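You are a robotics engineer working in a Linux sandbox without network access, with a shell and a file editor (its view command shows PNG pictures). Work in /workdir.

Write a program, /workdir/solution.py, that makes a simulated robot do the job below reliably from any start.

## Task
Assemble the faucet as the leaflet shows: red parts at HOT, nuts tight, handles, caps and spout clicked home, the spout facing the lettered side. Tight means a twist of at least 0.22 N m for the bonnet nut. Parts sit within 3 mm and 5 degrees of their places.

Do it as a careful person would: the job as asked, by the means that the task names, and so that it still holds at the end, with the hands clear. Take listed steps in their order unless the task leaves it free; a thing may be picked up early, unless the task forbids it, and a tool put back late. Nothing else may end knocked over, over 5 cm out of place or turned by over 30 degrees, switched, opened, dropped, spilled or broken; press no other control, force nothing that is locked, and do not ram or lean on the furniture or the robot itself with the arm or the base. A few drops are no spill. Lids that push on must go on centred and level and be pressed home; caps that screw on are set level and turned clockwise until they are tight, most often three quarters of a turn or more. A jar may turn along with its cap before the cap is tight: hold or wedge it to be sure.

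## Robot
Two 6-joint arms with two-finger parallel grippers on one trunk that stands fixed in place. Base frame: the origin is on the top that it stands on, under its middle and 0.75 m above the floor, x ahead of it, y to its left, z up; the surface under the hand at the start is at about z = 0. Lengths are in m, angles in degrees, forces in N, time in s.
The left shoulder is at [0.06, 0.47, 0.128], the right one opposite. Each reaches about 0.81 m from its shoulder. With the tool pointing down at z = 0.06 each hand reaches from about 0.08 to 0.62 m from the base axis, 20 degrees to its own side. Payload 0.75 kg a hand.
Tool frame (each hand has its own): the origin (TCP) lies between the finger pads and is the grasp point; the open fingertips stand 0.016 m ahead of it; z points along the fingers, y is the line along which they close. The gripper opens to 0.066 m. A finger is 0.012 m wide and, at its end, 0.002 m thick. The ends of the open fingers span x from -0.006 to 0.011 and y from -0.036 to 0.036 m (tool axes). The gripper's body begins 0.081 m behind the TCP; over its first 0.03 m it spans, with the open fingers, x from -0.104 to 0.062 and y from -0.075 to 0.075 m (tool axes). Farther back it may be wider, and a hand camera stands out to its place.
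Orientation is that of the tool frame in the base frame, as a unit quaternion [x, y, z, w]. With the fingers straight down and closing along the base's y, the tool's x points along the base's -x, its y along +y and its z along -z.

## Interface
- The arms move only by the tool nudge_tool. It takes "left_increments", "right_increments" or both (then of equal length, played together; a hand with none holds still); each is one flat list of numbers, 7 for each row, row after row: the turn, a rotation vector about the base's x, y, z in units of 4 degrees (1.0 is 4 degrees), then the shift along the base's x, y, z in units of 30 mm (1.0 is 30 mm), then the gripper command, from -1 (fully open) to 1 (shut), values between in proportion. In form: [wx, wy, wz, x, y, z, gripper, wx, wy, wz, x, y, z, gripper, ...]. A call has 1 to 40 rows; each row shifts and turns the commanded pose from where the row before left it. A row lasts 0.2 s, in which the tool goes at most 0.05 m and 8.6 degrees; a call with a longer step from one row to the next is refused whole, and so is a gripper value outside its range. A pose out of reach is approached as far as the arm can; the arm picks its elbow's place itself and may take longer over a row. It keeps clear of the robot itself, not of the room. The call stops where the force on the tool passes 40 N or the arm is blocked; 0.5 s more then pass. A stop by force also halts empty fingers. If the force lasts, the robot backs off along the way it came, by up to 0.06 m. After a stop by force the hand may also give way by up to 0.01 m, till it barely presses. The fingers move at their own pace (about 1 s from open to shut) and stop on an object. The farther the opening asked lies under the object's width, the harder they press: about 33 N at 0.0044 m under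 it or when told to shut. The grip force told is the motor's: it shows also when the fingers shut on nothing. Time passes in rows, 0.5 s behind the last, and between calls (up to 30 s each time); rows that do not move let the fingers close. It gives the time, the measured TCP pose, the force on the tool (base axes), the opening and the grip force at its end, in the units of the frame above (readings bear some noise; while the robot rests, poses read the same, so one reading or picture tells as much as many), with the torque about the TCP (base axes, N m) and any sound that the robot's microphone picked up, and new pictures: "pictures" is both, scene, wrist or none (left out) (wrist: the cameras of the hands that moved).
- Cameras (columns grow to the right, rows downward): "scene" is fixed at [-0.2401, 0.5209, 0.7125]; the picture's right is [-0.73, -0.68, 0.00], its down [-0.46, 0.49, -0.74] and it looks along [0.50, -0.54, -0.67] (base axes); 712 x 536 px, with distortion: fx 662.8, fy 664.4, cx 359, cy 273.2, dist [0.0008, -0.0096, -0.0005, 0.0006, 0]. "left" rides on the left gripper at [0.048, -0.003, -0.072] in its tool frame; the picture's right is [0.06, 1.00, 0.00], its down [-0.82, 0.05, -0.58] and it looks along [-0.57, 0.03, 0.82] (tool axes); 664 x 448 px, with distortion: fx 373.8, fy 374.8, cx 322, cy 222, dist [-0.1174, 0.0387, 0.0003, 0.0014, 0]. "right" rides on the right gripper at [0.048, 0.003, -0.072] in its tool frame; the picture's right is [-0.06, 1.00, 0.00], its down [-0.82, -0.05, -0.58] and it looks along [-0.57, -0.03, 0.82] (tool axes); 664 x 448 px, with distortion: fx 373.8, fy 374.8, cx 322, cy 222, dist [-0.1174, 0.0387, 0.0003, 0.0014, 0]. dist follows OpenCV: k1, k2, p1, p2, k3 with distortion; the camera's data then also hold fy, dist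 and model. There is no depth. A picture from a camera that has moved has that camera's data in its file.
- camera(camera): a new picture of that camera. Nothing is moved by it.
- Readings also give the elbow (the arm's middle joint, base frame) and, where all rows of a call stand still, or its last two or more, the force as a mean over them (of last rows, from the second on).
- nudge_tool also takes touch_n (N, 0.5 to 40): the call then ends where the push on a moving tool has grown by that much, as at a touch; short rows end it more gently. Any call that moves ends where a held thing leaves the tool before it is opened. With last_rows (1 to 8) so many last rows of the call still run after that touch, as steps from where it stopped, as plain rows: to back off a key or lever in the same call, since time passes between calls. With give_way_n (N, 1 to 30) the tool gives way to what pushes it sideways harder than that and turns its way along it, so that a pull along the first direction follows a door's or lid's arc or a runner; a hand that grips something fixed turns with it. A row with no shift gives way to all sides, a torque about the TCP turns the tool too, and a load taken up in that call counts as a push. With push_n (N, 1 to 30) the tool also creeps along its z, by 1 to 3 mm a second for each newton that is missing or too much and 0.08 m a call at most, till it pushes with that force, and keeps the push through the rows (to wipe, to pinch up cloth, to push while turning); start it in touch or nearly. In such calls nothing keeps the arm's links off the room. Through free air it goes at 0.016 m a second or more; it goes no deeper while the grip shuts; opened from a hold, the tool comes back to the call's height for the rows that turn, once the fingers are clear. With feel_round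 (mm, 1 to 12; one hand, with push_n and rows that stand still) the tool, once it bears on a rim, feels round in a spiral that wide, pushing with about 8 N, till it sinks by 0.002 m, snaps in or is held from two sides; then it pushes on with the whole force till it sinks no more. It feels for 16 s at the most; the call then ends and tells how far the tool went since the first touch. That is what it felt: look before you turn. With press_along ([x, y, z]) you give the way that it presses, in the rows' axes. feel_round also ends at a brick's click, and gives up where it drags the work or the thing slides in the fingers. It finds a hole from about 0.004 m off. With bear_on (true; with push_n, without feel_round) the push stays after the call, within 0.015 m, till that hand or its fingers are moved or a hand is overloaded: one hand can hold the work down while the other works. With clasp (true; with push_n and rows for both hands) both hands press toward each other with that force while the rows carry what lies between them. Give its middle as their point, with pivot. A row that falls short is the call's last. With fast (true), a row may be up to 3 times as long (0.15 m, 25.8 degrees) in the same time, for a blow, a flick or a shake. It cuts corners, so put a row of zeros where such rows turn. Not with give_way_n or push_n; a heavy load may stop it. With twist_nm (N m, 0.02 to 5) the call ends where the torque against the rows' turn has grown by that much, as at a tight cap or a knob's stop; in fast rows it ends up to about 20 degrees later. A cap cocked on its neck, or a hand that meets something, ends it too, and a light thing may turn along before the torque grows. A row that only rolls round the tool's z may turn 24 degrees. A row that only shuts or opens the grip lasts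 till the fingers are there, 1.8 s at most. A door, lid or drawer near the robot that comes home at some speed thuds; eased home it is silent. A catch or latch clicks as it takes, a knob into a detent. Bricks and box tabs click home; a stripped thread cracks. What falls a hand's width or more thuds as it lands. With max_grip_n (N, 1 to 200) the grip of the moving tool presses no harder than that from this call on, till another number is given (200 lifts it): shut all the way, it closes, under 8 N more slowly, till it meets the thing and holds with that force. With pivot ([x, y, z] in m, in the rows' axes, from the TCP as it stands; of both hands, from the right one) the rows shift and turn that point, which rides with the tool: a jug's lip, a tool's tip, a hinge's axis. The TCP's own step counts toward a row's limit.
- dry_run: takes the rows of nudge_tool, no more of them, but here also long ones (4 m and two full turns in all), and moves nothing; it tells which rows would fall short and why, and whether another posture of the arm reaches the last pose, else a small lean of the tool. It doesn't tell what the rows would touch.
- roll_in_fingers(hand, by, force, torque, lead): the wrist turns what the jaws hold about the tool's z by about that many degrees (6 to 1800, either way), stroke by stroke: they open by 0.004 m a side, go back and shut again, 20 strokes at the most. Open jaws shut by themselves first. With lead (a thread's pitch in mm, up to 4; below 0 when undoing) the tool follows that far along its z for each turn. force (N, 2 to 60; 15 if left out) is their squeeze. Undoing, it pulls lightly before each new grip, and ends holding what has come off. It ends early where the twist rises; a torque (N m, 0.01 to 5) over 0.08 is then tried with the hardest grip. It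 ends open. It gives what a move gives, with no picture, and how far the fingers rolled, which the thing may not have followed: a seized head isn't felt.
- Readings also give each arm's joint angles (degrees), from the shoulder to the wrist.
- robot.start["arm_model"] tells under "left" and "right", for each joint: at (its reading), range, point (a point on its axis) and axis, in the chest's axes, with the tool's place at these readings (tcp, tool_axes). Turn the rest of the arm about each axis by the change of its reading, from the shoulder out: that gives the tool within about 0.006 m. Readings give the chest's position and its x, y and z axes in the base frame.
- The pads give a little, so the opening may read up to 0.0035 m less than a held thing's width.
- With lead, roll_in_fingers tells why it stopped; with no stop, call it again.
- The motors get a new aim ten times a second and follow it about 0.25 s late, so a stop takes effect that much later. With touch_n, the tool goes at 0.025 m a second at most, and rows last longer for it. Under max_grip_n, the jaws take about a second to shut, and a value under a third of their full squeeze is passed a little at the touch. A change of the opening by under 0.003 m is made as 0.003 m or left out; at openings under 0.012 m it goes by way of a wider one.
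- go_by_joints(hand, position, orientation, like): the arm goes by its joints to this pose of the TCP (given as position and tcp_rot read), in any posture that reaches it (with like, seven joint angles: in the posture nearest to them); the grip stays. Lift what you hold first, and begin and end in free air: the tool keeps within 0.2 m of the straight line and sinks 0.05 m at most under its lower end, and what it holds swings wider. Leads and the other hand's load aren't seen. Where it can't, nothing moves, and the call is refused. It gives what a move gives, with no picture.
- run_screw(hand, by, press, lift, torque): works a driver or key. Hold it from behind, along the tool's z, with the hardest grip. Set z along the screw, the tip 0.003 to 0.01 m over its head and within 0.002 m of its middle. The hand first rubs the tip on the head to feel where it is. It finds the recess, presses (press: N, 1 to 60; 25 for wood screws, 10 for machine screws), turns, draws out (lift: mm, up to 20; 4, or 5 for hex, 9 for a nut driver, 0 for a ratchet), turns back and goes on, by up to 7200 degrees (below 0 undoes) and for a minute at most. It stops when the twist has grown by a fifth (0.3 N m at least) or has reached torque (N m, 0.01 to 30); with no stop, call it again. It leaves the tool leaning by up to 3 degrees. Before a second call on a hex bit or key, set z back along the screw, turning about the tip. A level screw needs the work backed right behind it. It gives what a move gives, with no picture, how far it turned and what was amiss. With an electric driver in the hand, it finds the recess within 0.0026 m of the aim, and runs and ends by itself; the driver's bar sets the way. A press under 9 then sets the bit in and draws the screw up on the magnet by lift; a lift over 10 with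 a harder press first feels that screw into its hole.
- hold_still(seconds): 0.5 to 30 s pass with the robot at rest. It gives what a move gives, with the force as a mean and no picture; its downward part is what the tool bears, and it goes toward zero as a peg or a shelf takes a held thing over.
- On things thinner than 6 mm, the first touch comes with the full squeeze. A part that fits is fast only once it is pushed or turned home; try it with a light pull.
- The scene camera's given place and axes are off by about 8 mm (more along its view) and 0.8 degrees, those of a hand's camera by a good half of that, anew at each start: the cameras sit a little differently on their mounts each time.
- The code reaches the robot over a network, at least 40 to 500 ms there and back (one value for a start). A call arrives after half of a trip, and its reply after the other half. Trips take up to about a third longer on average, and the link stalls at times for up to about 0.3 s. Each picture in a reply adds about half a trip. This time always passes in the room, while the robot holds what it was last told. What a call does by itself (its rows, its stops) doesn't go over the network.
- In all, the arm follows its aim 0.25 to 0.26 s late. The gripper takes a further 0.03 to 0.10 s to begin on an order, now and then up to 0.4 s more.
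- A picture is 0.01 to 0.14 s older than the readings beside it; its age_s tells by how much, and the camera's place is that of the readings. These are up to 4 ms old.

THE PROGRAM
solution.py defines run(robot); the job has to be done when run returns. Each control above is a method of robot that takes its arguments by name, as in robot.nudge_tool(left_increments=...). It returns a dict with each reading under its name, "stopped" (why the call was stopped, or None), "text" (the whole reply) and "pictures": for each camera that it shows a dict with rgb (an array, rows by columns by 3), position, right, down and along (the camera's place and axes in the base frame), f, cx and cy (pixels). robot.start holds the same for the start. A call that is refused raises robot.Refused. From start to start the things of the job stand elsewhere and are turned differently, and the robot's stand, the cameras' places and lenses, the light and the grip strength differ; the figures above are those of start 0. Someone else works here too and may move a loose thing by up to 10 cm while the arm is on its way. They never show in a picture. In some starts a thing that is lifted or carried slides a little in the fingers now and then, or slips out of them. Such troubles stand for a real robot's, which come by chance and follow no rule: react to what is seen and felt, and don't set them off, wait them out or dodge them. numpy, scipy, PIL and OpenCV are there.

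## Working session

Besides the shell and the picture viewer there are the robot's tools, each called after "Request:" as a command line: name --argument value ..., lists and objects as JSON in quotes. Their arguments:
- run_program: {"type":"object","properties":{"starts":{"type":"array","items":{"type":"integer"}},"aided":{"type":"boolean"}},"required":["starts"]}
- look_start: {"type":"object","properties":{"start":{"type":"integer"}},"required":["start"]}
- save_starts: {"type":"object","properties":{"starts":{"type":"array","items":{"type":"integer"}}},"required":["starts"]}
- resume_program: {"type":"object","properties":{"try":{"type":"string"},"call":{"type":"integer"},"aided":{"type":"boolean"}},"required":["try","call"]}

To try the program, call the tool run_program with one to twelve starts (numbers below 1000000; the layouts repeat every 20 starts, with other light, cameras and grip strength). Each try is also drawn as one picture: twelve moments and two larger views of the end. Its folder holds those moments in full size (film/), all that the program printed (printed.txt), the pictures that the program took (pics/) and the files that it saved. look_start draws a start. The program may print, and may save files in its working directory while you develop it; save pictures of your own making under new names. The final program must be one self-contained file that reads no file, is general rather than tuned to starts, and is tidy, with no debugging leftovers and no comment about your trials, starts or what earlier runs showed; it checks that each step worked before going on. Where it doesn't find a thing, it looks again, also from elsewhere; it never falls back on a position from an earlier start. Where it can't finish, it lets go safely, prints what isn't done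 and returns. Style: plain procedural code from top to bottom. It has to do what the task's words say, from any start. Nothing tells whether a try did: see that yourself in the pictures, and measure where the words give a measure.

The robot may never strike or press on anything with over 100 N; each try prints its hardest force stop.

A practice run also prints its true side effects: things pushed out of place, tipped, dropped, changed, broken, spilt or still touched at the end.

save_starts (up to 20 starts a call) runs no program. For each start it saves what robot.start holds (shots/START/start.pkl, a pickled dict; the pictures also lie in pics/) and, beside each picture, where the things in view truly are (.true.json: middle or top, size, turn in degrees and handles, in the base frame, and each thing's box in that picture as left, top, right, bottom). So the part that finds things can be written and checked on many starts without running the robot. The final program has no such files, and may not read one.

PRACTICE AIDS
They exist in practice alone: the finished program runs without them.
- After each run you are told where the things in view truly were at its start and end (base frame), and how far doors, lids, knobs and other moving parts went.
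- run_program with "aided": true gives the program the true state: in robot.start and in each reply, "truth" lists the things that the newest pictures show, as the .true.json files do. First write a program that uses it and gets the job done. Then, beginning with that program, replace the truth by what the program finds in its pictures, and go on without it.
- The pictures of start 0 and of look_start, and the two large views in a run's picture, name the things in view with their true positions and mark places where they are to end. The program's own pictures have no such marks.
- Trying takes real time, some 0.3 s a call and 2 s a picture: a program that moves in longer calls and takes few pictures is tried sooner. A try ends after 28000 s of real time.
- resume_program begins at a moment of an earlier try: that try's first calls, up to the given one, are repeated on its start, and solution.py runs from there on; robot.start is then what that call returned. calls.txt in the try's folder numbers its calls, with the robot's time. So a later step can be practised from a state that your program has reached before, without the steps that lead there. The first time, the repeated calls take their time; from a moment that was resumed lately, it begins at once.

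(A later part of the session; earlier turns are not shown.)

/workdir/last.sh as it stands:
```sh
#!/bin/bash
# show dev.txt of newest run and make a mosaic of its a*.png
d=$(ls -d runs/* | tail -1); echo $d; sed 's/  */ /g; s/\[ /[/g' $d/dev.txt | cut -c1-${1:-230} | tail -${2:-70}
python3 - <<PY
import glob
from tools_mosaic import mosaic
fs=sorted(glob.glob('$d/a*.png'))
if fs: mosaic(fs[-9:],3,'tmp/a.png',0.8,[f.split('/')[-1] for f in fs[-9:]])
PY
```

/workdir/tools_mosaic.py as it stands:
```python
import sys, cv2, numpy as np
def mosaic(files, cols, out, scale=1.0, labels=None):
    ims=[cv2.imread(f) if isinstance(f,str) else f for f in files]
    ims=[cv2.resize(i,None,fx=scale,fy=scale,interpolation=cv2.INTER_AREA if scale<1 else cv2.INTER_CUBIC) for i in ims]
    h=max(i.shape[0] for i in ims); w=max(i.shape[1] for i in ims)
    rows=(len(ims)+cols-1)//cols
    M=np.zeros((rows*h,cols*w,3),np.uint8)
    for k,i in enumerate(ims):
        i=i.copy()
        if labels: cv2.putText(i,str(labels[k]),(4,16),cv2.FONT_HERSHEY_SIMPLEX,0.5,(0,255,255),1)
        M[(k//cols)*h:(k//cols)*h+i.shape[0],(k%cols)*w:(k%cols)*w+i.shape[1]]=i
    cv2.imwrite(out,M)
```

```bash
cd /workdir; ./last.sh 400
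```

```text
runs/009_start0
[66 t113] restored 007_start0 valve 113.1 113.1
[68 t117] pick nut 0.83 [-3.73 1.73 -0.11 0. -0.01 2.91]
[77 t125] at 5 [-0.12 0.33 0.13 0.02 0.36 0.07] F[1. 0.1 -1.8] M[-0.1 -0.09 0.03] w59.5 g0.0
[78 t127] shut [0.58 -0.08 1.17 -0.06 0.23 0.12] F[-1.2 -0.8 -0.4] M[0.02 0.01 0.02] w37.0 g33.2
[80 t129] held 0.47 [-0.63 0.05 0.19 -0.19 -1.78 -0.04] F[1. 0.5 -1.9] M[-0.1 -0.06 0.08] w37.0 g33.7
[89 t140] [0.2 -0.3 87. ]
[90 t141] z 84.0 [0.6 -1.3 84. ] F[2.9 -4.3 -0.1] M[0.07 0.08 -0.01] w36.9 g33.5
[91 t142] z 82.0 [-0.1 -1.8 83.7] F[2.6 -4.1 0.3] M[0.09 0.07 -0.03] w36.9 g33.2
[92 t143] z 80.0 [0.3 -1.4 81.3] F[1.1 -4. -0.7] M[0.11 0.01 -0.02] w36.9 g32.8
[93 t144] z 78.0 [-0.2 -1.1 79.3] F[1.7 -1.1 1.6] M[0.07 0.07 -0.02] w36.9 g33.4
[94 t145] z 76.0 [-0.5 -0.4 77.2] F[0.7 -0.6 0.8] M[0.05 0.03 0. ] w36.9 g32.9
[95 t146] z 74.0 [-0.5 -0.1 74.8] F[-1.2 2.8 0. ] M[-0.06 -0.01 0.04] w36.9 g33.2
[96 t147] z 72.0 [-0.3 0.1 72.6] F[-1.3 0.1 0.9] M[0.11 0.08 0. ] w36.9 g33.7
[97 t148] z 70.0 [-0.2 -0. 71.8] F[-0.8 1.4 1.5] M[0.11 0.09 -0.01] w36.9 g33.4
[98 t148] z 68.0 [-0.4 0.4 68.6] F[-1.8 0.2 6.5] M[0.16 0.01 0.01] w37.0 g32.9
[99 t149] z 66.0 [-0.4 0.5 68.6] F[-1.4 1.6 10.1] M[0.37 -0.01 0.04] w37.0 g32.4
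[100 t150] z 64.0 [-0.3 0.4 68.5] F[-1.7 3. 15.4] M[0.24 0.23 0.01] w37.0 g33.1
[101 t151] [-0.3 0.4 68.6] F[0.5 -0.3 -1.8] M[0.08 -0.05 0.03] w37.0 g33.0
[102 t152] [([0.279, 0.159, 0.016], 32.0, 0, [0.008, 0.024]), ([0.26, 0.082, 0.078], -23.0, 0, [0.07, 0.086])] [([0.26, 0.081, 0.083], -68.0, 0, [0.056, 0.11])]
[102 t152] CHECKPOINT nutset 102
[103 t160] [0.2 -1.9 64.7] F[0.5 -1.7 1. ] M[0.1 0.07 -0.01] w57.4 g0.0 ['fingers rolled: 120.0', 'strokes: 2']
[104 t161] [([0.279, 0.159, 0.016], 32.0, 0, [0.008, 0.024]), ([0.26, 0.082, 0.077], -143.0, 0, [0.069, 0.085])] [([0.26, 0.081, 0.083], -68.0, 0, [0.056, 0.11])] [([0.26, -0.02, 0.04], -90.0, 0, [0.0, 0.08])]
[105 t178] [0.3 0.1 66.2] F[-0.5 1.2 -0.5] M[-0.02 0. 0.04] w57.3 g0.2 ['fingers rolled: 120.0', 'strokes: 3']
[106 t179] [([0.279, 0.159, 0.016], 32.0, 0, [0.008, 0.024]), ([0.261, 0.082, 0.077], 103.0, 0, [0.069, 0.085])] [([0.261, 0.081, 0.083], -68.0, 0, [0.056, 0.11])] [([0.26, -0.02, 0.04], -90.0, 0, [0.0, 0.08])]
[107 t196] [0.1 1.3 65.5] F[1. -0.9 -0.1] M[-0.06 -0.07 -0.01] w57.0 g0.1 ['fingers rolled: 120.0', 'strokes: 3']
[108 t197] [([0.279, 0.159, 0.016], 32.0, 0, [0.008, 0.024]), ([0.261, 0.082, 0.076], -15.0, 0, [0.068, 0.084])] [([0.261, 0.081, 0.083], -68.0, 0, [0.056, 0.11])] [([0.26, -0.02, 0.04], -90.0, 0, [0.0, 0.08])]
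[109 t214] [0.1 1.5 65.4] F[-0.2 0.6 -0.4] M[-0.06 -0.05 0.03] w56.2 g0.2 ['fingers rolled: 120.0', 'strokes: 3']
[110 t215] [([0.279, 0.159, 0.016], 32.0, 0, [0.008, 0.024]), ([0.261, 0.082, 0.076], -134.0, 0, [0.068, 0.084])] [([0.261, 0.081, 0.083], -68.0, 0, [0.056, 0.11])] [([0.26, -0.02, 0.04], -90.0, 0, [0.0, 0.08])]
[111 t231] [0.2 1.5 65.1] F[-0.5 -1.2 -0.2] M[0.04 -0.08 0.02] w56.5 g0.0 ['fingers rolled: 120.0', 'strokes: 3']
[112 t232] [([0.279, 0.159, 0.016], 32.0, 0, [0.008, 0.024]), ([0.261, 0.082, 0.075], 111.0, 0, [0.067, 0.083])] [([0.261, 0.081, 0.083], -68.0, 0, [0.056, 0.11])] [([0.26, -0.02, 0.04], -90.0, 0, [0.0, 0.08])]
[113 t249] [0. 2.4 64.1] F[0.7 -1.8 1. ] M[0.08 0.04 -0.01] w57.4 g0.0 ['fingers rolled: 120.0', 'strokes: 3']
[114 t250] [([0.279, 0.159, 0.016], 32.0, 0, [0.008, 0.024]), ([0.261, 0.082, 0.075], -7.0, 0, [0.067, 0.083])] [([0.261, 0.081, 0.083], -68.0, 0, [0.056, 0.11])] [([0.26, -0.02, 0.04], -90.0, 0, [0.0, 0.08])]
[115 t267] [0.4 1.7 63.9] F[0.3 -1.4 0.2] M[0.07 0.03 -0.02] w56.8 g0.1 ['fingers rolled: 120.0', 'strokes: 3']
[116 t268] [([0.279, 0.159, 0.016], 32.0, 0, [0.008, 0.024]), ([0.261, 0.082, 0.074], -126.0, 0, [0.066, 0.082])] [([0.261, 0.081, 0.083], -68.0, 0, [0.056, 0.11])] [([0.26, -0.02, 0.04], -90.0, 0, [0.0, 0.08])]
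[117 t285] [1.1 2.2 63.9] F[-0.7 -0.1 0. ] M[-0.03 -0.01 0.01] w56.3 g0.0 ['fingers rolled: 120.0', 'strokes: 3']
[118 t286] [([0.279, 0.159, 0.016], 32.0, 0, [0.008, 0.024]), ([0.261, 0.082, 0.074], 115.0, 0, [0.066, 0.082])] [([0.261, 0.081, 0.083], -68.0, 0, [0.056, 0.11])] [([0.26, -0.02, 0.04], -90.0, 0, [0.0, 0.08])]
```

```bash
cd /workdir && ls && wc -l src/*.py && cat build.sh last.sh
```

```text
__pycache__
bodyfit.py
build.sh
bundle.py
dev.py
devrun.py
fit1.py
fit2.py
fit3.py
fit4.py
fitshape.py
kin.py
last.sh
offline.py
pics
prog.py
runs
shots
solution.py
src
start0
stiff.py
tmp
tools_mosaic.py
vis.py
   90 src/10_geom.py
  222 src/20_arm.py
  141 src/30_see.py
  165 src/40_body.py
  127 src/45_parts.py
  162 src/50_paths.py
   38 src/55_calib.py
   39 src/70_grasp.py
  984 total
#!/bin/bash
cd /workdir; cat src/[0-9]*.py > prog.py
#!/bin/bash
# show dev.txt of newest run and make a mosaic of its a*.png
d=$(ls -d runs/* | tail -1); echo $d; sed 's/  */ /g; s/\[ /[/g' $d/dev.txt | cut -c1-${1:-230} | tail -${2:-70}
python3 - <<PY
import glob
from tools_mosaic import mosaic
fs=sorted(glob.glob('$d/a*.png'))
if fs: mosaic(fs[-9:],3,'tmp/a.png',0.8,[f.split('/')[-1] for f in fs[-9:]])
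PY
```

```bash
cd /workdir && cat src/00*.py 2>/dev/null; cat src/10_geom.py src/20_arm.py
```

```text
from types import SimpleNamespace

import cv2
import numpy as np
from scipy.spatial.transform import Rotation

MM = 0.001
UP = np.array([0.0, 0.0, 1.0])
HANDS = ("left", "right")
SIDE = {"left": 1, "right": -1}
S = SimpleNamespace()  # what the program knows about the robot and the work


class GiveUp(Exception):
    """A step cannot be finished."""


# ---------------------------------------------------------------- geometry

def unit(v):
    v = np.asarray(v, float)
    return v / (np.linalg.norm(v, axis=-1, keepdims=True) + 1e-12)


def spin(axis, degrees):
    """Rotation matrix about an axis."""
    x, y, z = unit(axis)
    k = np.array([[0, -z, y], [z, 0, -x], [-y, x, 0]])
    a = np.radians(degrees)
    return np.eye(3) + np.sin(a) * k + (1 - np.cos(a)) * k @ k


def pose(position, rotation=np.eye(3)):
    T = np.eye(4)
    T[:3, :3], T[:3, 3] = rotation, position
    return T


def inverse(T):
    return pose(-T[:3, :3].T @ T[:3, 3], T[:3, :3].T)


def apply(T, points):
    return np.asarray(points) @ T[:3, :3].T + T[:3, 3]


def shifted(T, offset):
    return pose(T[:3, 3] + offset, T[:3, :3])


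def twist(x):
    """Pose from a shift and a rotation vector."""
    return pose(x[:3], Rotation.from_rotvec(x[3:]).as_matrix())


def difference(A, B):
    """Shift and rotation vector, in base axes, that lead from pose A to pose B."""
    return np.r_[B[:3, 3] - A[:3, 3], Rotation.from_matrix(B[:3, :3] @ A[:3, :3].T).as_rotvec()]


def nudged(T, x):
    """T shifted, and turned about its own origin, in base axes."""
    return pose(T[:3, 3] + x[:3], Rotation.from_rotvec(x[3:]).as_matrix() @ T[:3, :3])


def angle(a, b):
    return np.degrees(np.arccos(np.clip(unit(a) @ unit(b), -1, 1)))


def swing(a, b):
    """The smallest rotation that turns direction a into direction b."""
    axis = np.cross(a, b)
    if np.linalg.norm(axis) < 1e-9:
        axis = np.cross(a, [0.3, 0.9, 0.1])
    return spin(axis, angle(a, b))


def heading(v):
    return np.degrees(np.arctan2(v[1], v[0]))


def wrapped(degrees, period=360.0):
    return (degrees + period / 2) % period - period / 2


def facing(yaw, pitch=0.0):
    """Tool pointing down with its camera looking along yaw; pitch raises the fingers that way."""
    return spin(UP, yaw) @ spin([0, 1, 0], 180.0 - pitch)


# ---------------------------------------------------------------- the arms

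JOINTS = [0, 1, 3, 4, 5, 6]
LAG = np.radians([0.14, 1.0, 0.33, 0.15, 0.21, 0.14])  # how far each joint trails its command
EFFORT = np.radians([0.7, 0.6, 0.8, 1.5, 1.2, 1.5]) ** -2  # reluctance to use each joint for a fine correction
STIFFNESS = np.array([43.0, 265.0, 227.0, 10.4, 37.0, 10.4])  # N m per radian
OPEN = 0.066


def load_arm(start, hand):
    """Joint axes, limits and camera mount of one arm, with an empty calibration."""
    model, chest = start["arm_model"][hand], np.array(start["chest position"])
    axes = unit(np.array(model["axis"])[JOINTS])
    tool = Rotation.from_matrix(np.array(model["tool_axes"]).T).as_matrix()
    cross = np.array([[[0, -z, y], [z, 0, -x], [-y, x, 0]] for x, y, z in axes])
    picture = start["pictures"][hand]
    camera = np.array([picture["right"], picture["down"], picture["along"]]).T
    arm = SimpleNamespace(
        zero=np.radians(model["at"])[JOINTS], limits=np.radians(model["range"])[JOINTS],
        points=np.array(model["point"])[JOINTS] + chest, axes=axes, cross=cross, square=cross @ cross,
        tool=pose(np.array(model["tcp"]) + chest, tool), error=np.zeros(12), lead=np.zeros(6),
        opening=OPEN, held=None, grip=np.eye(4))
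    arm.q = arm.zero.copy()
    arm.mount = inverse(arm.tool) @ pose(picture["position"], Rotation.from_matrix(camera).as_matrix())
    return arm


def forward(hand, q):
    """Tool pose at joint angles q, and a point on and the direction of each joint's axis."""
    arm = S.arm[hand]
    a = (q - arm.zero)[:, None, None]
    turns = np.eye(3) + np.sin(a) * arm.cross + (1 - np.cos(a)) * arm.square
    R, t = np.eye(3), np.zeros(3)
    points, axes = np.empty((6, 3)), np.empty((6, 3))
    for i in range(6):
        points[i], axes[i] = R @ arm.points[i] + t, R @ arm.axes[i]
        R = R @ turns[i]
        t = points[i] - R @ arm.points[i]
    return pose(t, R) @ arm.tool, points, axes


def jacobian(T, points, axes):
    return np.r_[np.cross(axes, T[:3, 3] - points).T, axes.T]


def tool_pose(hand, q=None):
    """Where the tool truly is when the joints read q."""
    arm = S.arm[hand]
    return forward(hand, (arm.q if q is None else q) + arm.error[:6])[0]


def camera_mount(hand):
    arm = S.arm[hand]
    return arm.mount @ twist(arm.error[6:])


def solve_arm(hand, T, near):
    """Joint readings near the given ones that truly put the tool at T; None if there are none."""
    arm = S.arm[hand]
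    q = near + arm.error[:6]
    for _ in range(25):
        F, points, axes = forward(hand, q)
        miss = difference(F, T)
        if np.abs(miss).max() < 2e-5:
            q = q - arm.error[:6]
            inside = (q > arm.limits[:, 0] + 0.05) & (q < arm.limits[:, 1] - 0.05)
            return q if inside.all() and q[2] > np.radians(20) else None
        J = jacobian(F, points, axes)
        step = np.linalg.solve(J.T @ J + 1e-5 * np.eye(6), J.T @ miss)
        q = q + step * min(1.0, 0.5 / np.abs(step).max())
    return None


def posture(hand, T):
    """Joint readings for T with the elbow up and the wrist not flipped; None if out of reach."""
    arm = S.arm[hand]
    out = T[:3, 3] - 0.2 * T[:3, 2] - arm.points[1]
    if np.linalg.norm(out) > 0.597:
        return None
    bearing = heading(out) * arm.axes[0, 2]
    q = np.radians([bearing, 15.0, 80.0, 0.0, 85.0, 0.0])
    F = forward(hand, q)[0]
    across = swing(F[:3, 2], T[:3, 2]) @ F[:3, :3]
    q[5] = np.arctan2(across[:, 1] @ T[:3, 0], across[:, 0] @ T[:3, 0]) * np.sign(arm.axes[5] @ arm.tool[:3, 2])
    q = solve_arm(hand, T, q)
    return q if q is not None and q[4] > np.radians(15) else None


def take_readings(reply):
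    """Refine each arm's rounded joint angles with its finer position reading."""
    S.reply = reply
    for hand, arm in S.arm.items():
        q = np.radians(reply[hand + "_joint angles"])[JOINTS]
        T = pose(reply[hand + "_position"], Rotation.from_quat(reply[hand + "_tcp_rot"]).as_matrix())
        F, points, axes = forward(hand, q)
        J, weight = jacobian(F, points, axes), np.array([30.0, 30.0, 30.0, 0.7, 0.7, 0.7])
        arm.q = q + np.linalg.solve(J.T * weight @ J + np.eye(6), J.T * weight @ difference(F, T))
        arm.width = reply[hand + "_grip_width"]


def grip_value(hand):
    return float(np.clip(1 - 2 * S.arm[hand].opening / OPEN, -1, 1))


def send(hand, commands, **options):
    """Run joint commands as rows; the arm's lead keeps account of how far its command lies ahead of it."""
    arm = S.arm[hand]
    command = arm.q + arm.lead
    for first in range(0, len(commands), 40):
        rows = []
        for goal in commands[first:first + 40]:
            step = difference(forward(hand, command)[0], forward(hand, goal)[0])
            rows += [*(np.degrees(step[3:]) / 4), *(step[:3] / 0.03), grip_value(hand)]
            command = goal
        reply = S.robot.nudge_tool(**{hand + "_increments": [float(x) for x in rows]}, **options)
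        take_readings(reply)
        arm.lead = np.zeros(6) if reply["stopped"] else command - arm.q
        if reply["stopped"]:
            break
    return reply


def play(hand, path, contact=False, **options):
    """Follow a path of joint readings, each command leading its joint by the friction lag."""
    arm = S.arm[hand]
    q, lead, commands = arm.q, np.clip(arm.lead, -LAG, LAG), []
    if np.abs(arm.lead - lead).max() > np.radians(0.5):
        commands = swept(hand, q + arm.lead, q + lead)
    for goal in path:
        lead = np.clip(lead + 8 * (goal - q), -LAG, LAG)
        commands.append(goal + lead)
        q = goal
    reply = send(hand, commands, **options)
    if not contact:
        arm.lead = np.clip(arm.lead, -LAG, LAG)
    return reply


def stay(hand, rows=1, **options):
    """Keep the arm's command as it is."""
    arm = S.arm[hand]
    return send(hand, [arm.q + arm.lead] * rows, **options)


def push(hand, T, force, rows=6, **options):
    """Aim at pose T while pressing with this force (base axes); gives the force that is felt."""
    arm = S.arm[hand]
    goal = solve_arm(hand, T, arm.q)
    if goal is None:
        raise GiveUp("a place is out of the %s arm's reach" % hand)
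    torque = jacobian(*forward(hand, goal + arm.error[:6]))[:3].T @ force
    command = goal + torque / STIFFNESS + np.clip(2 * torque / STIFFNESS, -LAG, LAG)
    send(hand, list(np.linspace(arm.q + arm.lead, command, rows + 1)[1:]), **options)
    return felt(hand)


def felt(hand):
    return np.array(S.reply.get(hand + "_mean force", S.reply[hand + "_contact_force"]))


def relax(hand):
    """Take the load off the arm where it stands."""
    arm = S.arm[hand]
    return send(hand, swept(hand, arm.q + arm.lead, arm.q))


def straight(hand, A, B, near, step=0.02, turn=5.0):
    """Joint readings along the straight line from pose A to pose B; None if it leaves the reach."""
    d = difference(A, B)
    count = int(max(1, np.ceil(np.linalg.norm(d[:3]) / step), np.ceil(np.degrees(np.linalg.norm(d[3:])) / turn)))
    path = []
    for k in range(1, count + 1):
        near = solve_arm(hand, nudged(A, d * k / count), near)
        if near is None:
            return None
        path.append(near)
    return path


def swept(hand, start, goal):
    """Joint readings evenly spaced from start to goal, each within a row of the one before."""
    poses = [forward(hand, q)[0] for q in np.linspace(start, goal, 7)]
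    steps = np.array([difference(A, B) for A, B in zip(poses, poses[1:])])
    rows = 6 * max(np.linalg.norm(steps[:, :3], axis=1).max() / 0.03, np.linalg.norm(steps[:, 3:], axis=1).max() / 0.1)
    return list(np.linspace(start, goal, int(rows) + 2)[1:])


def glide(hand, T, step=0.02, turn=5.0, **options):
    """Move the tool in a straight line to T."""
    path = straight(hand, tool_pose(hand), T, S.arm[hand].q, step, turn)
    if path is None:
        raise GiveUp("a place is out of the %s arm's reach" % hand)
    return play(hand, path, **options)


def settle(hand, T, within=0.7 * MM, height=1.5 * MM, point=np.zeros(3), tries=10):
    """Correct the pose until the given point of the tool lies where T puts it, sparing the stiff joints."""
    arm = S.arm[hand]
    for _ in range(tries):
        now, joints, axes = forward(hand, arm.q + arm.error[:6])
        miss = difference(now @ pose(point), T @ pose(point))
        if np.hypot(*miss[:2]) < within and abs(miss[2]) < height and np.linalg.norm(miss[3:]) < np.radians(1.2):
            return True
        scale = 1 / np.array([within, within, 1.5 * height, 0.025, 0.025, 0.025])
        J, miss = jacobian(now @ pose(point), joints, axes) * scale[:, None], miss * scale
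        change = np.zeros(6)
        for moving in (slice(None), None):
            if moving is None:
                moving = np.abs(change) > np.radians(0.05)
            A, change = J[:, moving], np.zeros(6)
            change[moving] = np.linalg.solve(A.T @ A + np.diag(EFFORT[moving]), A.T @ miss)
        play(hand, swept(hand, arm.q, arm.q + change))
    return False


def set_fingers(hand, opening, **options):
    """Open or shut the fingers with the arm at rest."""
    arm = S.arm[hand]
    arm.opening = opening
    return stay(hand, 3, **options)
```

```bash
cd /workdir && cat src/30_see.py src/40_body.py
```

```text
# ---------------------------------------------------------------- pictures and edges

ANY = (0.0, 0.0, 0.0)  # an edge whose colours on either side are not known
FINGER = np.array([[-1.39, -0.07, 16.36], [6.0, -0.07, 16.35], [-25.48, 6.73, -50.05],
                   [8.54, 1.85, 16.0], [16.06, 18.78, -21.79]]) * MM


def project(view, points):
    """Pixels at which the view's camera sees points of the base frame."""
    X = (np.asarray(points) - view.camera[:3, 3]) @ view.camera[:3, :3]
    depth = np.maximum(X[..., 2], 1e-3)
    x, y = X[..., 0] / depth, X[..., 1] / depth
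    k1, k2, p1, p2, k3 = view.dist
    r = np.minimum(x * x + y * y, 2.0)
    gain = 1 + r * (k1 + r * (k2 + r * k3))
    x, y = x * gain + 2 * p1 * x * y + p2 * (r + 2 * x * x), y * gain + p1 * (r + 2 * y * y) + 2 * p2 * x * y
    return np.stack([view.K[0, 0] * x + view.K[0, 2], view.K[1, 1] * y + view.K[1, 2]], -1)


def on_level(view, pixels, z):
    """Where the rays through these pixels meet the level z."""
    flat = cv2.undistortPointsIter(np.asarray(pixels, float).reshape(-1, 1, 2), view.K, view.dist,
                                   None, None, (3, 20, 1e-7)).reshape(-1, 2)
    rays = np.c_[flat, np.ones(len(flat))] @ view.camera[:3, :3].T
    return view.camera[:3, 3] + rays * ((z - view.camera[2, 3]) / np.minimum(rays[:, 2], -1e-3))[:, None]


def sample(image, pixels):
    grid = pixels.reshape(len(pixels), -1, 2).astype(np.float32)
    values = cv2.remap(image, grid[..., 0], grid[..., 1], cv2.INTER_LINEAR, borderMode=cv2.BORDER_REPLICATE)
    return values.reshape(pixels.shape[:-1] + image.shape[2:])


def in_sight(view, pixels):
    """Which pixels lie in the picture and are not covered by the fingers or what they hold."""
    rows, columns = view.covered.shape
    u = np.clip(np.rint(pixels[..., 0]).astype(int), 0, columns - 1)
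    v = np.clip(np.rint(pixels[..., 1]).astype(int), 0, rows - 1)
    return view.covered[v, u] == 0


def place_camera(view):
    """Set the view's camera pose and the fingers' outline from the present calibration."""
    view.tool = tool_pose(view.hand, view.q)
    view.camera = view.tool @ camera_mount(view.hand)
    view.covered = np.full(view.lab.shape[:2], 255, np.uint8)
    view.covered[4:-4, 4:-4] = 0
    tip, corner, inner, outer_tip, outer = FINGER
    beyond = outer + 0.45 * (outer - outer_tip)
    outline = np.array([inner + 0.3 * (inner - tip), tip, corner, outer_tip, beyond,
                        [0.021, 0.06, -0.043], [0.0, 0.06, -0.075]])
    dense = np.concatenate([np.linspace(a, b, 12) for a, b in zip(outline, np.roll(outline, -1, 0))])
    for side in (1, -1):
        pixels = project(view, apply(view.tool, (dense + [0, view.width / 2, 0]) * [1, side, 1]))
        polygon = [np.rint(np.clip(pixels, -2000, 2000)).astype(np.int32)]
        cv2.fillPoly(view.covered, polygon, 255)
        cv2.polylines(view.covered, polygon, True, 255, 7)
    return view


def make_view(hand, picture):
    smooth = cv2.GaussianBlur(picture["rgb"].astype(np.float32) / 255, (0, 0), 0.8)
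    K = np.array([[picture["f"], 0, picture["cx"]], [0, picture["fy"], picture["cy"]], [0, 0, 1]])
    arm = S.arm[hand]
    return place_camera(SimpleNamespace(hand=hand, q=arm.q.copy(), width=arm.width, K=K,
                                        dist=np.array(picture["dist"], float),
                                        lab=cv2.cvtColor(smooth, cv2.COLOR_RGB2Lab)))


def look(hand):
    """A new picture from a hand's camera, taken at rest."""
    reply = stay(hand, pictures="wrist")
    pictures = reply["pictures"] if hand in reply["pictures"] else S.robot.camera(camera=hand)["pictures"]
    return make_view(hand, pictures[hand])


def line_edge(a, b, count, outward, colour):
    """Rows of [point, tangent, outward direction, change of Lab colour going outward] along a line."""
    a, b = np.array(a, float), np.array(b, float)
    points = a + ((np.arange(count) + 0.5) / count)[:, None] * (b - a)
    return np.c_[points, np.tile([*unit(b - a), *outward, *colour], (count, 1))]


def ring_edge(centre, radius, count, colour):
    """The same round a level circle."""
    a = np.arange(count) * 2 * np.pi / count
    out = np.c_[np.cos(a), np.sin(a), 0 * a]
    return np.c_[centre + radius * out, -out[:, 1], out[:, 0], 0 * a, out, np.tile(colour, (count, 1))]


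def carried(T, edges):
    R = T[:3, :3].T
    return np.c_[apply(T, edges[:, :3]), edges[:, 3:6] @ R, edges[:, 6:9] @ R, edges[:, 9:]]


def edge_pixels(view, edges):
    """Pixels of edge points and their outward normals in the picture."""
    pixels = project(view, edges[:, :3])
    along = unit(project(view, edges[:, :3] + 1e-4 * edges[:, 3:6]) - pixels)
    normals = np.c_[-along[:, 1], along[:, 0]]
    outward = project(view, edges[:, :3] + 1e-4 * edges[:, 6:9]) - pixels
    return pixels, normals * np.where((outward * normals).sum(1) < 0, -1, 1)[:, None]


def match_edges(view, edges, reach, masked=True):
    """Look for each edge point along its normal, up to reach pixels away."""
    pixels, normals = edge_pixels(view, edges)
    rows, columns = view.covered.shape
    inside = (pixels > 4).all(1) & (pixels < [columns - 5, rows - 5]).all(1)
    seen = in_sight(view, pixels) if masked else inside
    edges, pixels, normals = edges[seen], pixels[seen], normals[seen]
    if len(edges) == 0:
        return SimpleNamespace(points=np.zeros((0, 3)), pixels=pixels, normals=normals, weight=np.zeros(0), tried=0)
    s = np.arange(-reach - 1, reach + 1.01, 0.5)
    along = np.c_[-normals[:, 1], normals[:, 0]]
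    grid = (pixels[:, None, None] + s[None, :, None, None] * normals[:, None, None]
            + np.array([-1.0, 0.0, 1.0])[None, None, :, None] * along[:, None, None])
    profile = sample(view.lab, grid).mean(2)
    change, s = profile[:, 2:] - profile[:, :-2], s[1:-1]
    colour = edges[:, None, 9:]
    strength = np.where(colour.any(2), (change * colour).sum(2), np.linalg.norm(change, axis=2))
    a, b, c = strength[:, :-2], strength[:, 1:-1], strength[:, 2:]
    merit = np.where((b >= a) & (b >= c), np.sqrt(np.maximum(b, 0)), 0) * np.exp(-0.7 * (s[1:-1] / reach) ** 2)
    k, i = merit.argmax(1), np.arange(len(edges))
    a, b, c = a[i, k], b[i, k], c[i, k]
    offset = s[k + 1] + 0.25 * (a - c) / np.minimum(a - 2 * b + c, -1e-6)
    found = pixels + np.clip(offset, -reach, reach)[:, None] * normals
    good = (merit[i, k] > 0) & (b > 1.2) & (in_sight(view, found) | (not masked))
    return SimpleNamespace(points=edges[good, :3], pixels=found[good], normals=normals[good],
                           weight=np.minimum(b[good] / 4, 1.0), tried=len(edges))


def misfit(view, match, points, scale):
    """Distances in pixels of points from their edges, the gradients of these, and robust weights."""
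    pixels = project(view, points)
    residual = ((pixels - match.pixels) * match.normals).sum(1)
    moved = project(view, points[None] + 1e-5 * np.eye(3)[:, None])
    gradient = ((moved - pixels) * match.normals).sum(2).T / 1e-5
    return residual, gradient, match.weight / (1 + (residual / scale) ** 2)


# ---------------------------------------------------------------- the faucet body and the calibration

BLOCK = np.array([55.0, 140.0, 41.8]) * MM  # half width, half length, height
PLATE = 56.5 * MM
BOSS = {"hot": np.array([0, 101.7, 75.7]) * MM, "middle": np.array([0, 0, 80.0]) * MM,
        "cold": np.array([0, -101.7, 75.7]) * MM}  # the middle of each mouth, in the body's frame
LABEL = np.array([[-51.0, 71.6], [-31.8, 71.6], [-31.8, 131.8], [-51.0, 131.8]]) * MM
ARM_DOUBT = np.r_[np.radians([1.5, 0.8, 0.8, 4.0, 2.0, 2.0]), [4 * MM] * 3, np.radians([0.45] * 3)]


def body_edges(eye):
    """Edges of the body that show from this point, both in the body's frame."""
    always, far, near = [], [], []
    for side, colour in ((1, (0, -0.8, 0.6)), (-1, (0, 0, 1))):
        corners = np.c_[LABEL * [1, side], [BLOCK[2]] * 4]
        for a, b in zip(corners, np.roll(corners, -1, 0)):
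            count = int(np.linalg.norm(b - a) / (3.5 * MM))
            always.append(line_edge(a, b, count, unit(a + b - 2 * corners.mean(0)), colour))
        x, y, z = (BLOCK - 0.5 * MM) * [side, side, 1]
        far.append(line_edge((x, -0.13, z), (x, 0.13, z), 40, (side, 0, 0), (0.8, -0.6, 0)))
        far.append(line_edge((-0.048, y, z), (0.048, y, z), 16, (0, side, 0), (0.8, -0.6, 0)))
        x = side * 27.5 * MM
        far.append(line_edge((x, -0.075, PLATE), (x, 0.075, PLATE), 30, (side, 0, 0), (0, 0.7, 0.7)))
    for name, mouth in BOSS.items():
        outer, bore, lip, depth = np.array((13.93, 9.3, 10.43, 1.4) if name == "middle" else (14.35, 10.39, 11.35, 1.2)) * MM
        if not S.mounted[name]:
            far.append(ring_edge(mouth, outer, 32, (0, 0, -1)))
            far.append(ring_edge(mouth - depth * UP, bore, 32, (0.7, 0, 0.7)))
            near.append(ring_edge(mouth, lip, 32, (0.7, 0, 0.7)))
    edges = np.concatenate(always)
    for group, side in ((far, -1), (near, 1)):
        for edge in group:
            edges = np.r_[edges, edge[side * (unit(eye - edge[:, :3]) * edge[:, 6:9]).sum(1) > 0.03]]
    return edges


def match_body(view, body, reach):
    """Body edges found in the view, with their points in the body's frame."""
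    edges = body_edges(apply(inverse(body), view.camera[:3, 3]))
    match = match_edges(view, carried(body, edges), reach)
    match.points = apply(inverse(body), match.points)
    return match


def match_fingers(view, reach):
    """Finger edges found in the view, with their points in the tool's frame."""
    edges = []
    for side in (1, -1):
        tip, corner, inner, outer_tip, outer = (FINGER + [0, view.width / 2, 0]) * [1, side, 1]
        edges += [line_edge(tip + 0.15 * (corner - tip), corner + 0.15 * (tip - corner), 8, (0, -side, 0), (1, 0, 0)),
                  line_edge(tip + 0.05 * (inner - tip), inner, 24, (0, -side, 0), (1, 0, 0)),
                  line_edge(outer_tip + 0.05 * (outer - outer_tip), outer, 24, (0.8, 0.6 * side, 0.3), (1, 0, 0))]
    match = match_edges(view, carried(view.tool, np.concatenate(edges)), reach, masked=False)
    match.points = apply(inverse(view.tool), match.points)
    return match


def label_guess(view):
    """A rough pose of the body from the HOT and COLD labels in a view; None if neither shows whole."""
    a, b = view.lab[..., 1], view.lab[..., 2]
    found = []
    for side, mask in ((1, (a > 26) & (a > 1.15 * b)), (-1, b < -14)):
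        mask = cv2.morphologyEx(mask.astype(np.uint8), cv2.MORPH_CLOSE, np.ones((3, 3), np.uint8))
        for contour in cv2.findContours(mask, cv2.RETR_EXTERNAL, cv2.CHAIN_APPROX_NONE)[0]:
            if cv2.contourArea(contour) < 200:
                continue
            outline = (on_level(view, contour[:, 0], BLOCK[2])[:, :2] / MM).astype(np.float32)
            centre, (short, long), yaw = cv2.minAreaRect(outline)
            if short > long:
                short, long, yaw = long, short, yaw + 90
            filled = cv2.contourArea(cv2.convexHull(outline)) / (short * long + 1e-9)
            if 52 < long < 72 and 15 < short < 25 and filled > 0.88:
                found.append((side, np.array(centre) * MM, wrapped(yaw, 180)))
    if not found:
        return None
    R = spin(UP, np.median([yaw for _, _, yaw in found]))
    origins = [centre - R[:2, :2] @ (LABEL.mean(0) * [1, side]) for side, centre, _ in found]
    return pose([*np.median(origins, 0), 0.0], R)


def fit_body(view, body, reaches):
    """Fit the body, free in all six ways, to one view; gives the last match and its good share."""
    start = body
    doubt = np.array([0.02] * 3 + [0.1] * 3)
    for reach in reaches:
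        match = match_body(view, body, reach)
        for _ in range(4):
            points = apply(body, match.points)
            r, g, w = misfit(view, match, points, max(0.6, reach / 5))
            J = np.c_[g, np.cross(points - body[:3, 3], g)]
            step = np.linalg.solve(J.T * w @ J + np.diag(doubt ** -2), J.T * w @ r + difference(start, body) / doubt ** 2)
            body = nudged(body, -step)
    return match, (np.abs(r) < 1.0).sum() / max(match.tried, 1)


def adjust():
    """Solve for joint offsets, camera mounts and the body's place from all edges matched so far."""
    for scale in (30, 10, 4, 2, 1, 0.7, 0.7):
        H, g = np.zeros((27, 27)), np.zeros(27)
        for k, hand in enumerate(HANDS):
            own = slice(12 * k, 12 * k + 12)
            H[own, own] += np.diag(ARM_DOUBT ** -2)
            g[own] += S.arm[hand].error / ARM_DOUBT ** 2
        H[24:, 24:] += np.eye(3)
        for view in S.calibration:
            first = 12 * HANDS.index(view.hand)
            tool, joints, axes = forward(view.hand, view.q + S.arm[view.hand].error[:6])
            view.camera = tool @ camera_mount(view.hand)
            for match, frame in ((view.body, S.body), (view.fingers, tool)):
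                if match is None:
                    continue
                points = apply(frame, match.points)
                r, d, w = misfit(view, match, points, scale)
                J = np.zeros((len(r), 27))
                lever = np.cross(points - view.camera[:3, 3], d)
                J[:, first + 6:first + 12] = -np.c_[d @ view.camera[:3, :3], lever @ view.camera[:3, :3]]
                if frame is S.body:
                    J[:, first:first + 6] = -(np.cross(axes[:, None], points[None] - joints[:, None]) * d).sum(2).T
                    J[:, 24:] = np.c_[d[:, :2], np.cross(points - frame[:3, 3], d)[:, 2]]
                H += 0.2 * J.T * w @ J
                g += 0.2 * J.T * w @ r
        step = -np.linalg.solve(H, g)
        for k, hand in enumerate(HANDS):
            S.arm[hand].error += step[12 * k:12 * k + 12]
        S.body = nudged(S.body, np.r_[step[24:26], 0, 0, 0, step[26]])


def calibrate_fingers(view):
    """Place the hand's camera on its mount from the outline of the empty fingers."""
    view.body = None
    S.calibration.append(view)
    for reach in (45, 30, 15, 8, 4):
        view.fingers = match_fingers(view, reach)
        adjust()
        place_camera(view)


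def calibrate_body(view):
    """Add a view of the body to the calibration if its edges can be matched."""
    guesses = [guess for guess in (label_guess(view), S.body if S.body_seen else None) if guess is not None]
    fits = [fit_body(view, guess, (14, 10, 7, 5, 3, 3)) + (guess,) for guess in guesses]
    if not fits:
        return False
    match, share, guess = max(fits, key=lambda fit: fit[1])
    if share < 0.6 or len(match.points) < 70:
        return False
    if not S.body_seen:
        S.body, S.body_seen = guess, True
    view.body, view.fingers = match, match_fingers(view, 4)
    S.calibration.append(view)
    adjust()
    return True


def refine_calibration():
    """Match all calibration views anew from the joint solution and solve again."""
    for reach in (5, 3):
        for view in S.calibration:
            place_camera(view)
            view.fingers = match_fingers(view, reach)
            if view.body is not None:
                view.body = match_body(view, S.body, reach)
        adjust()
```

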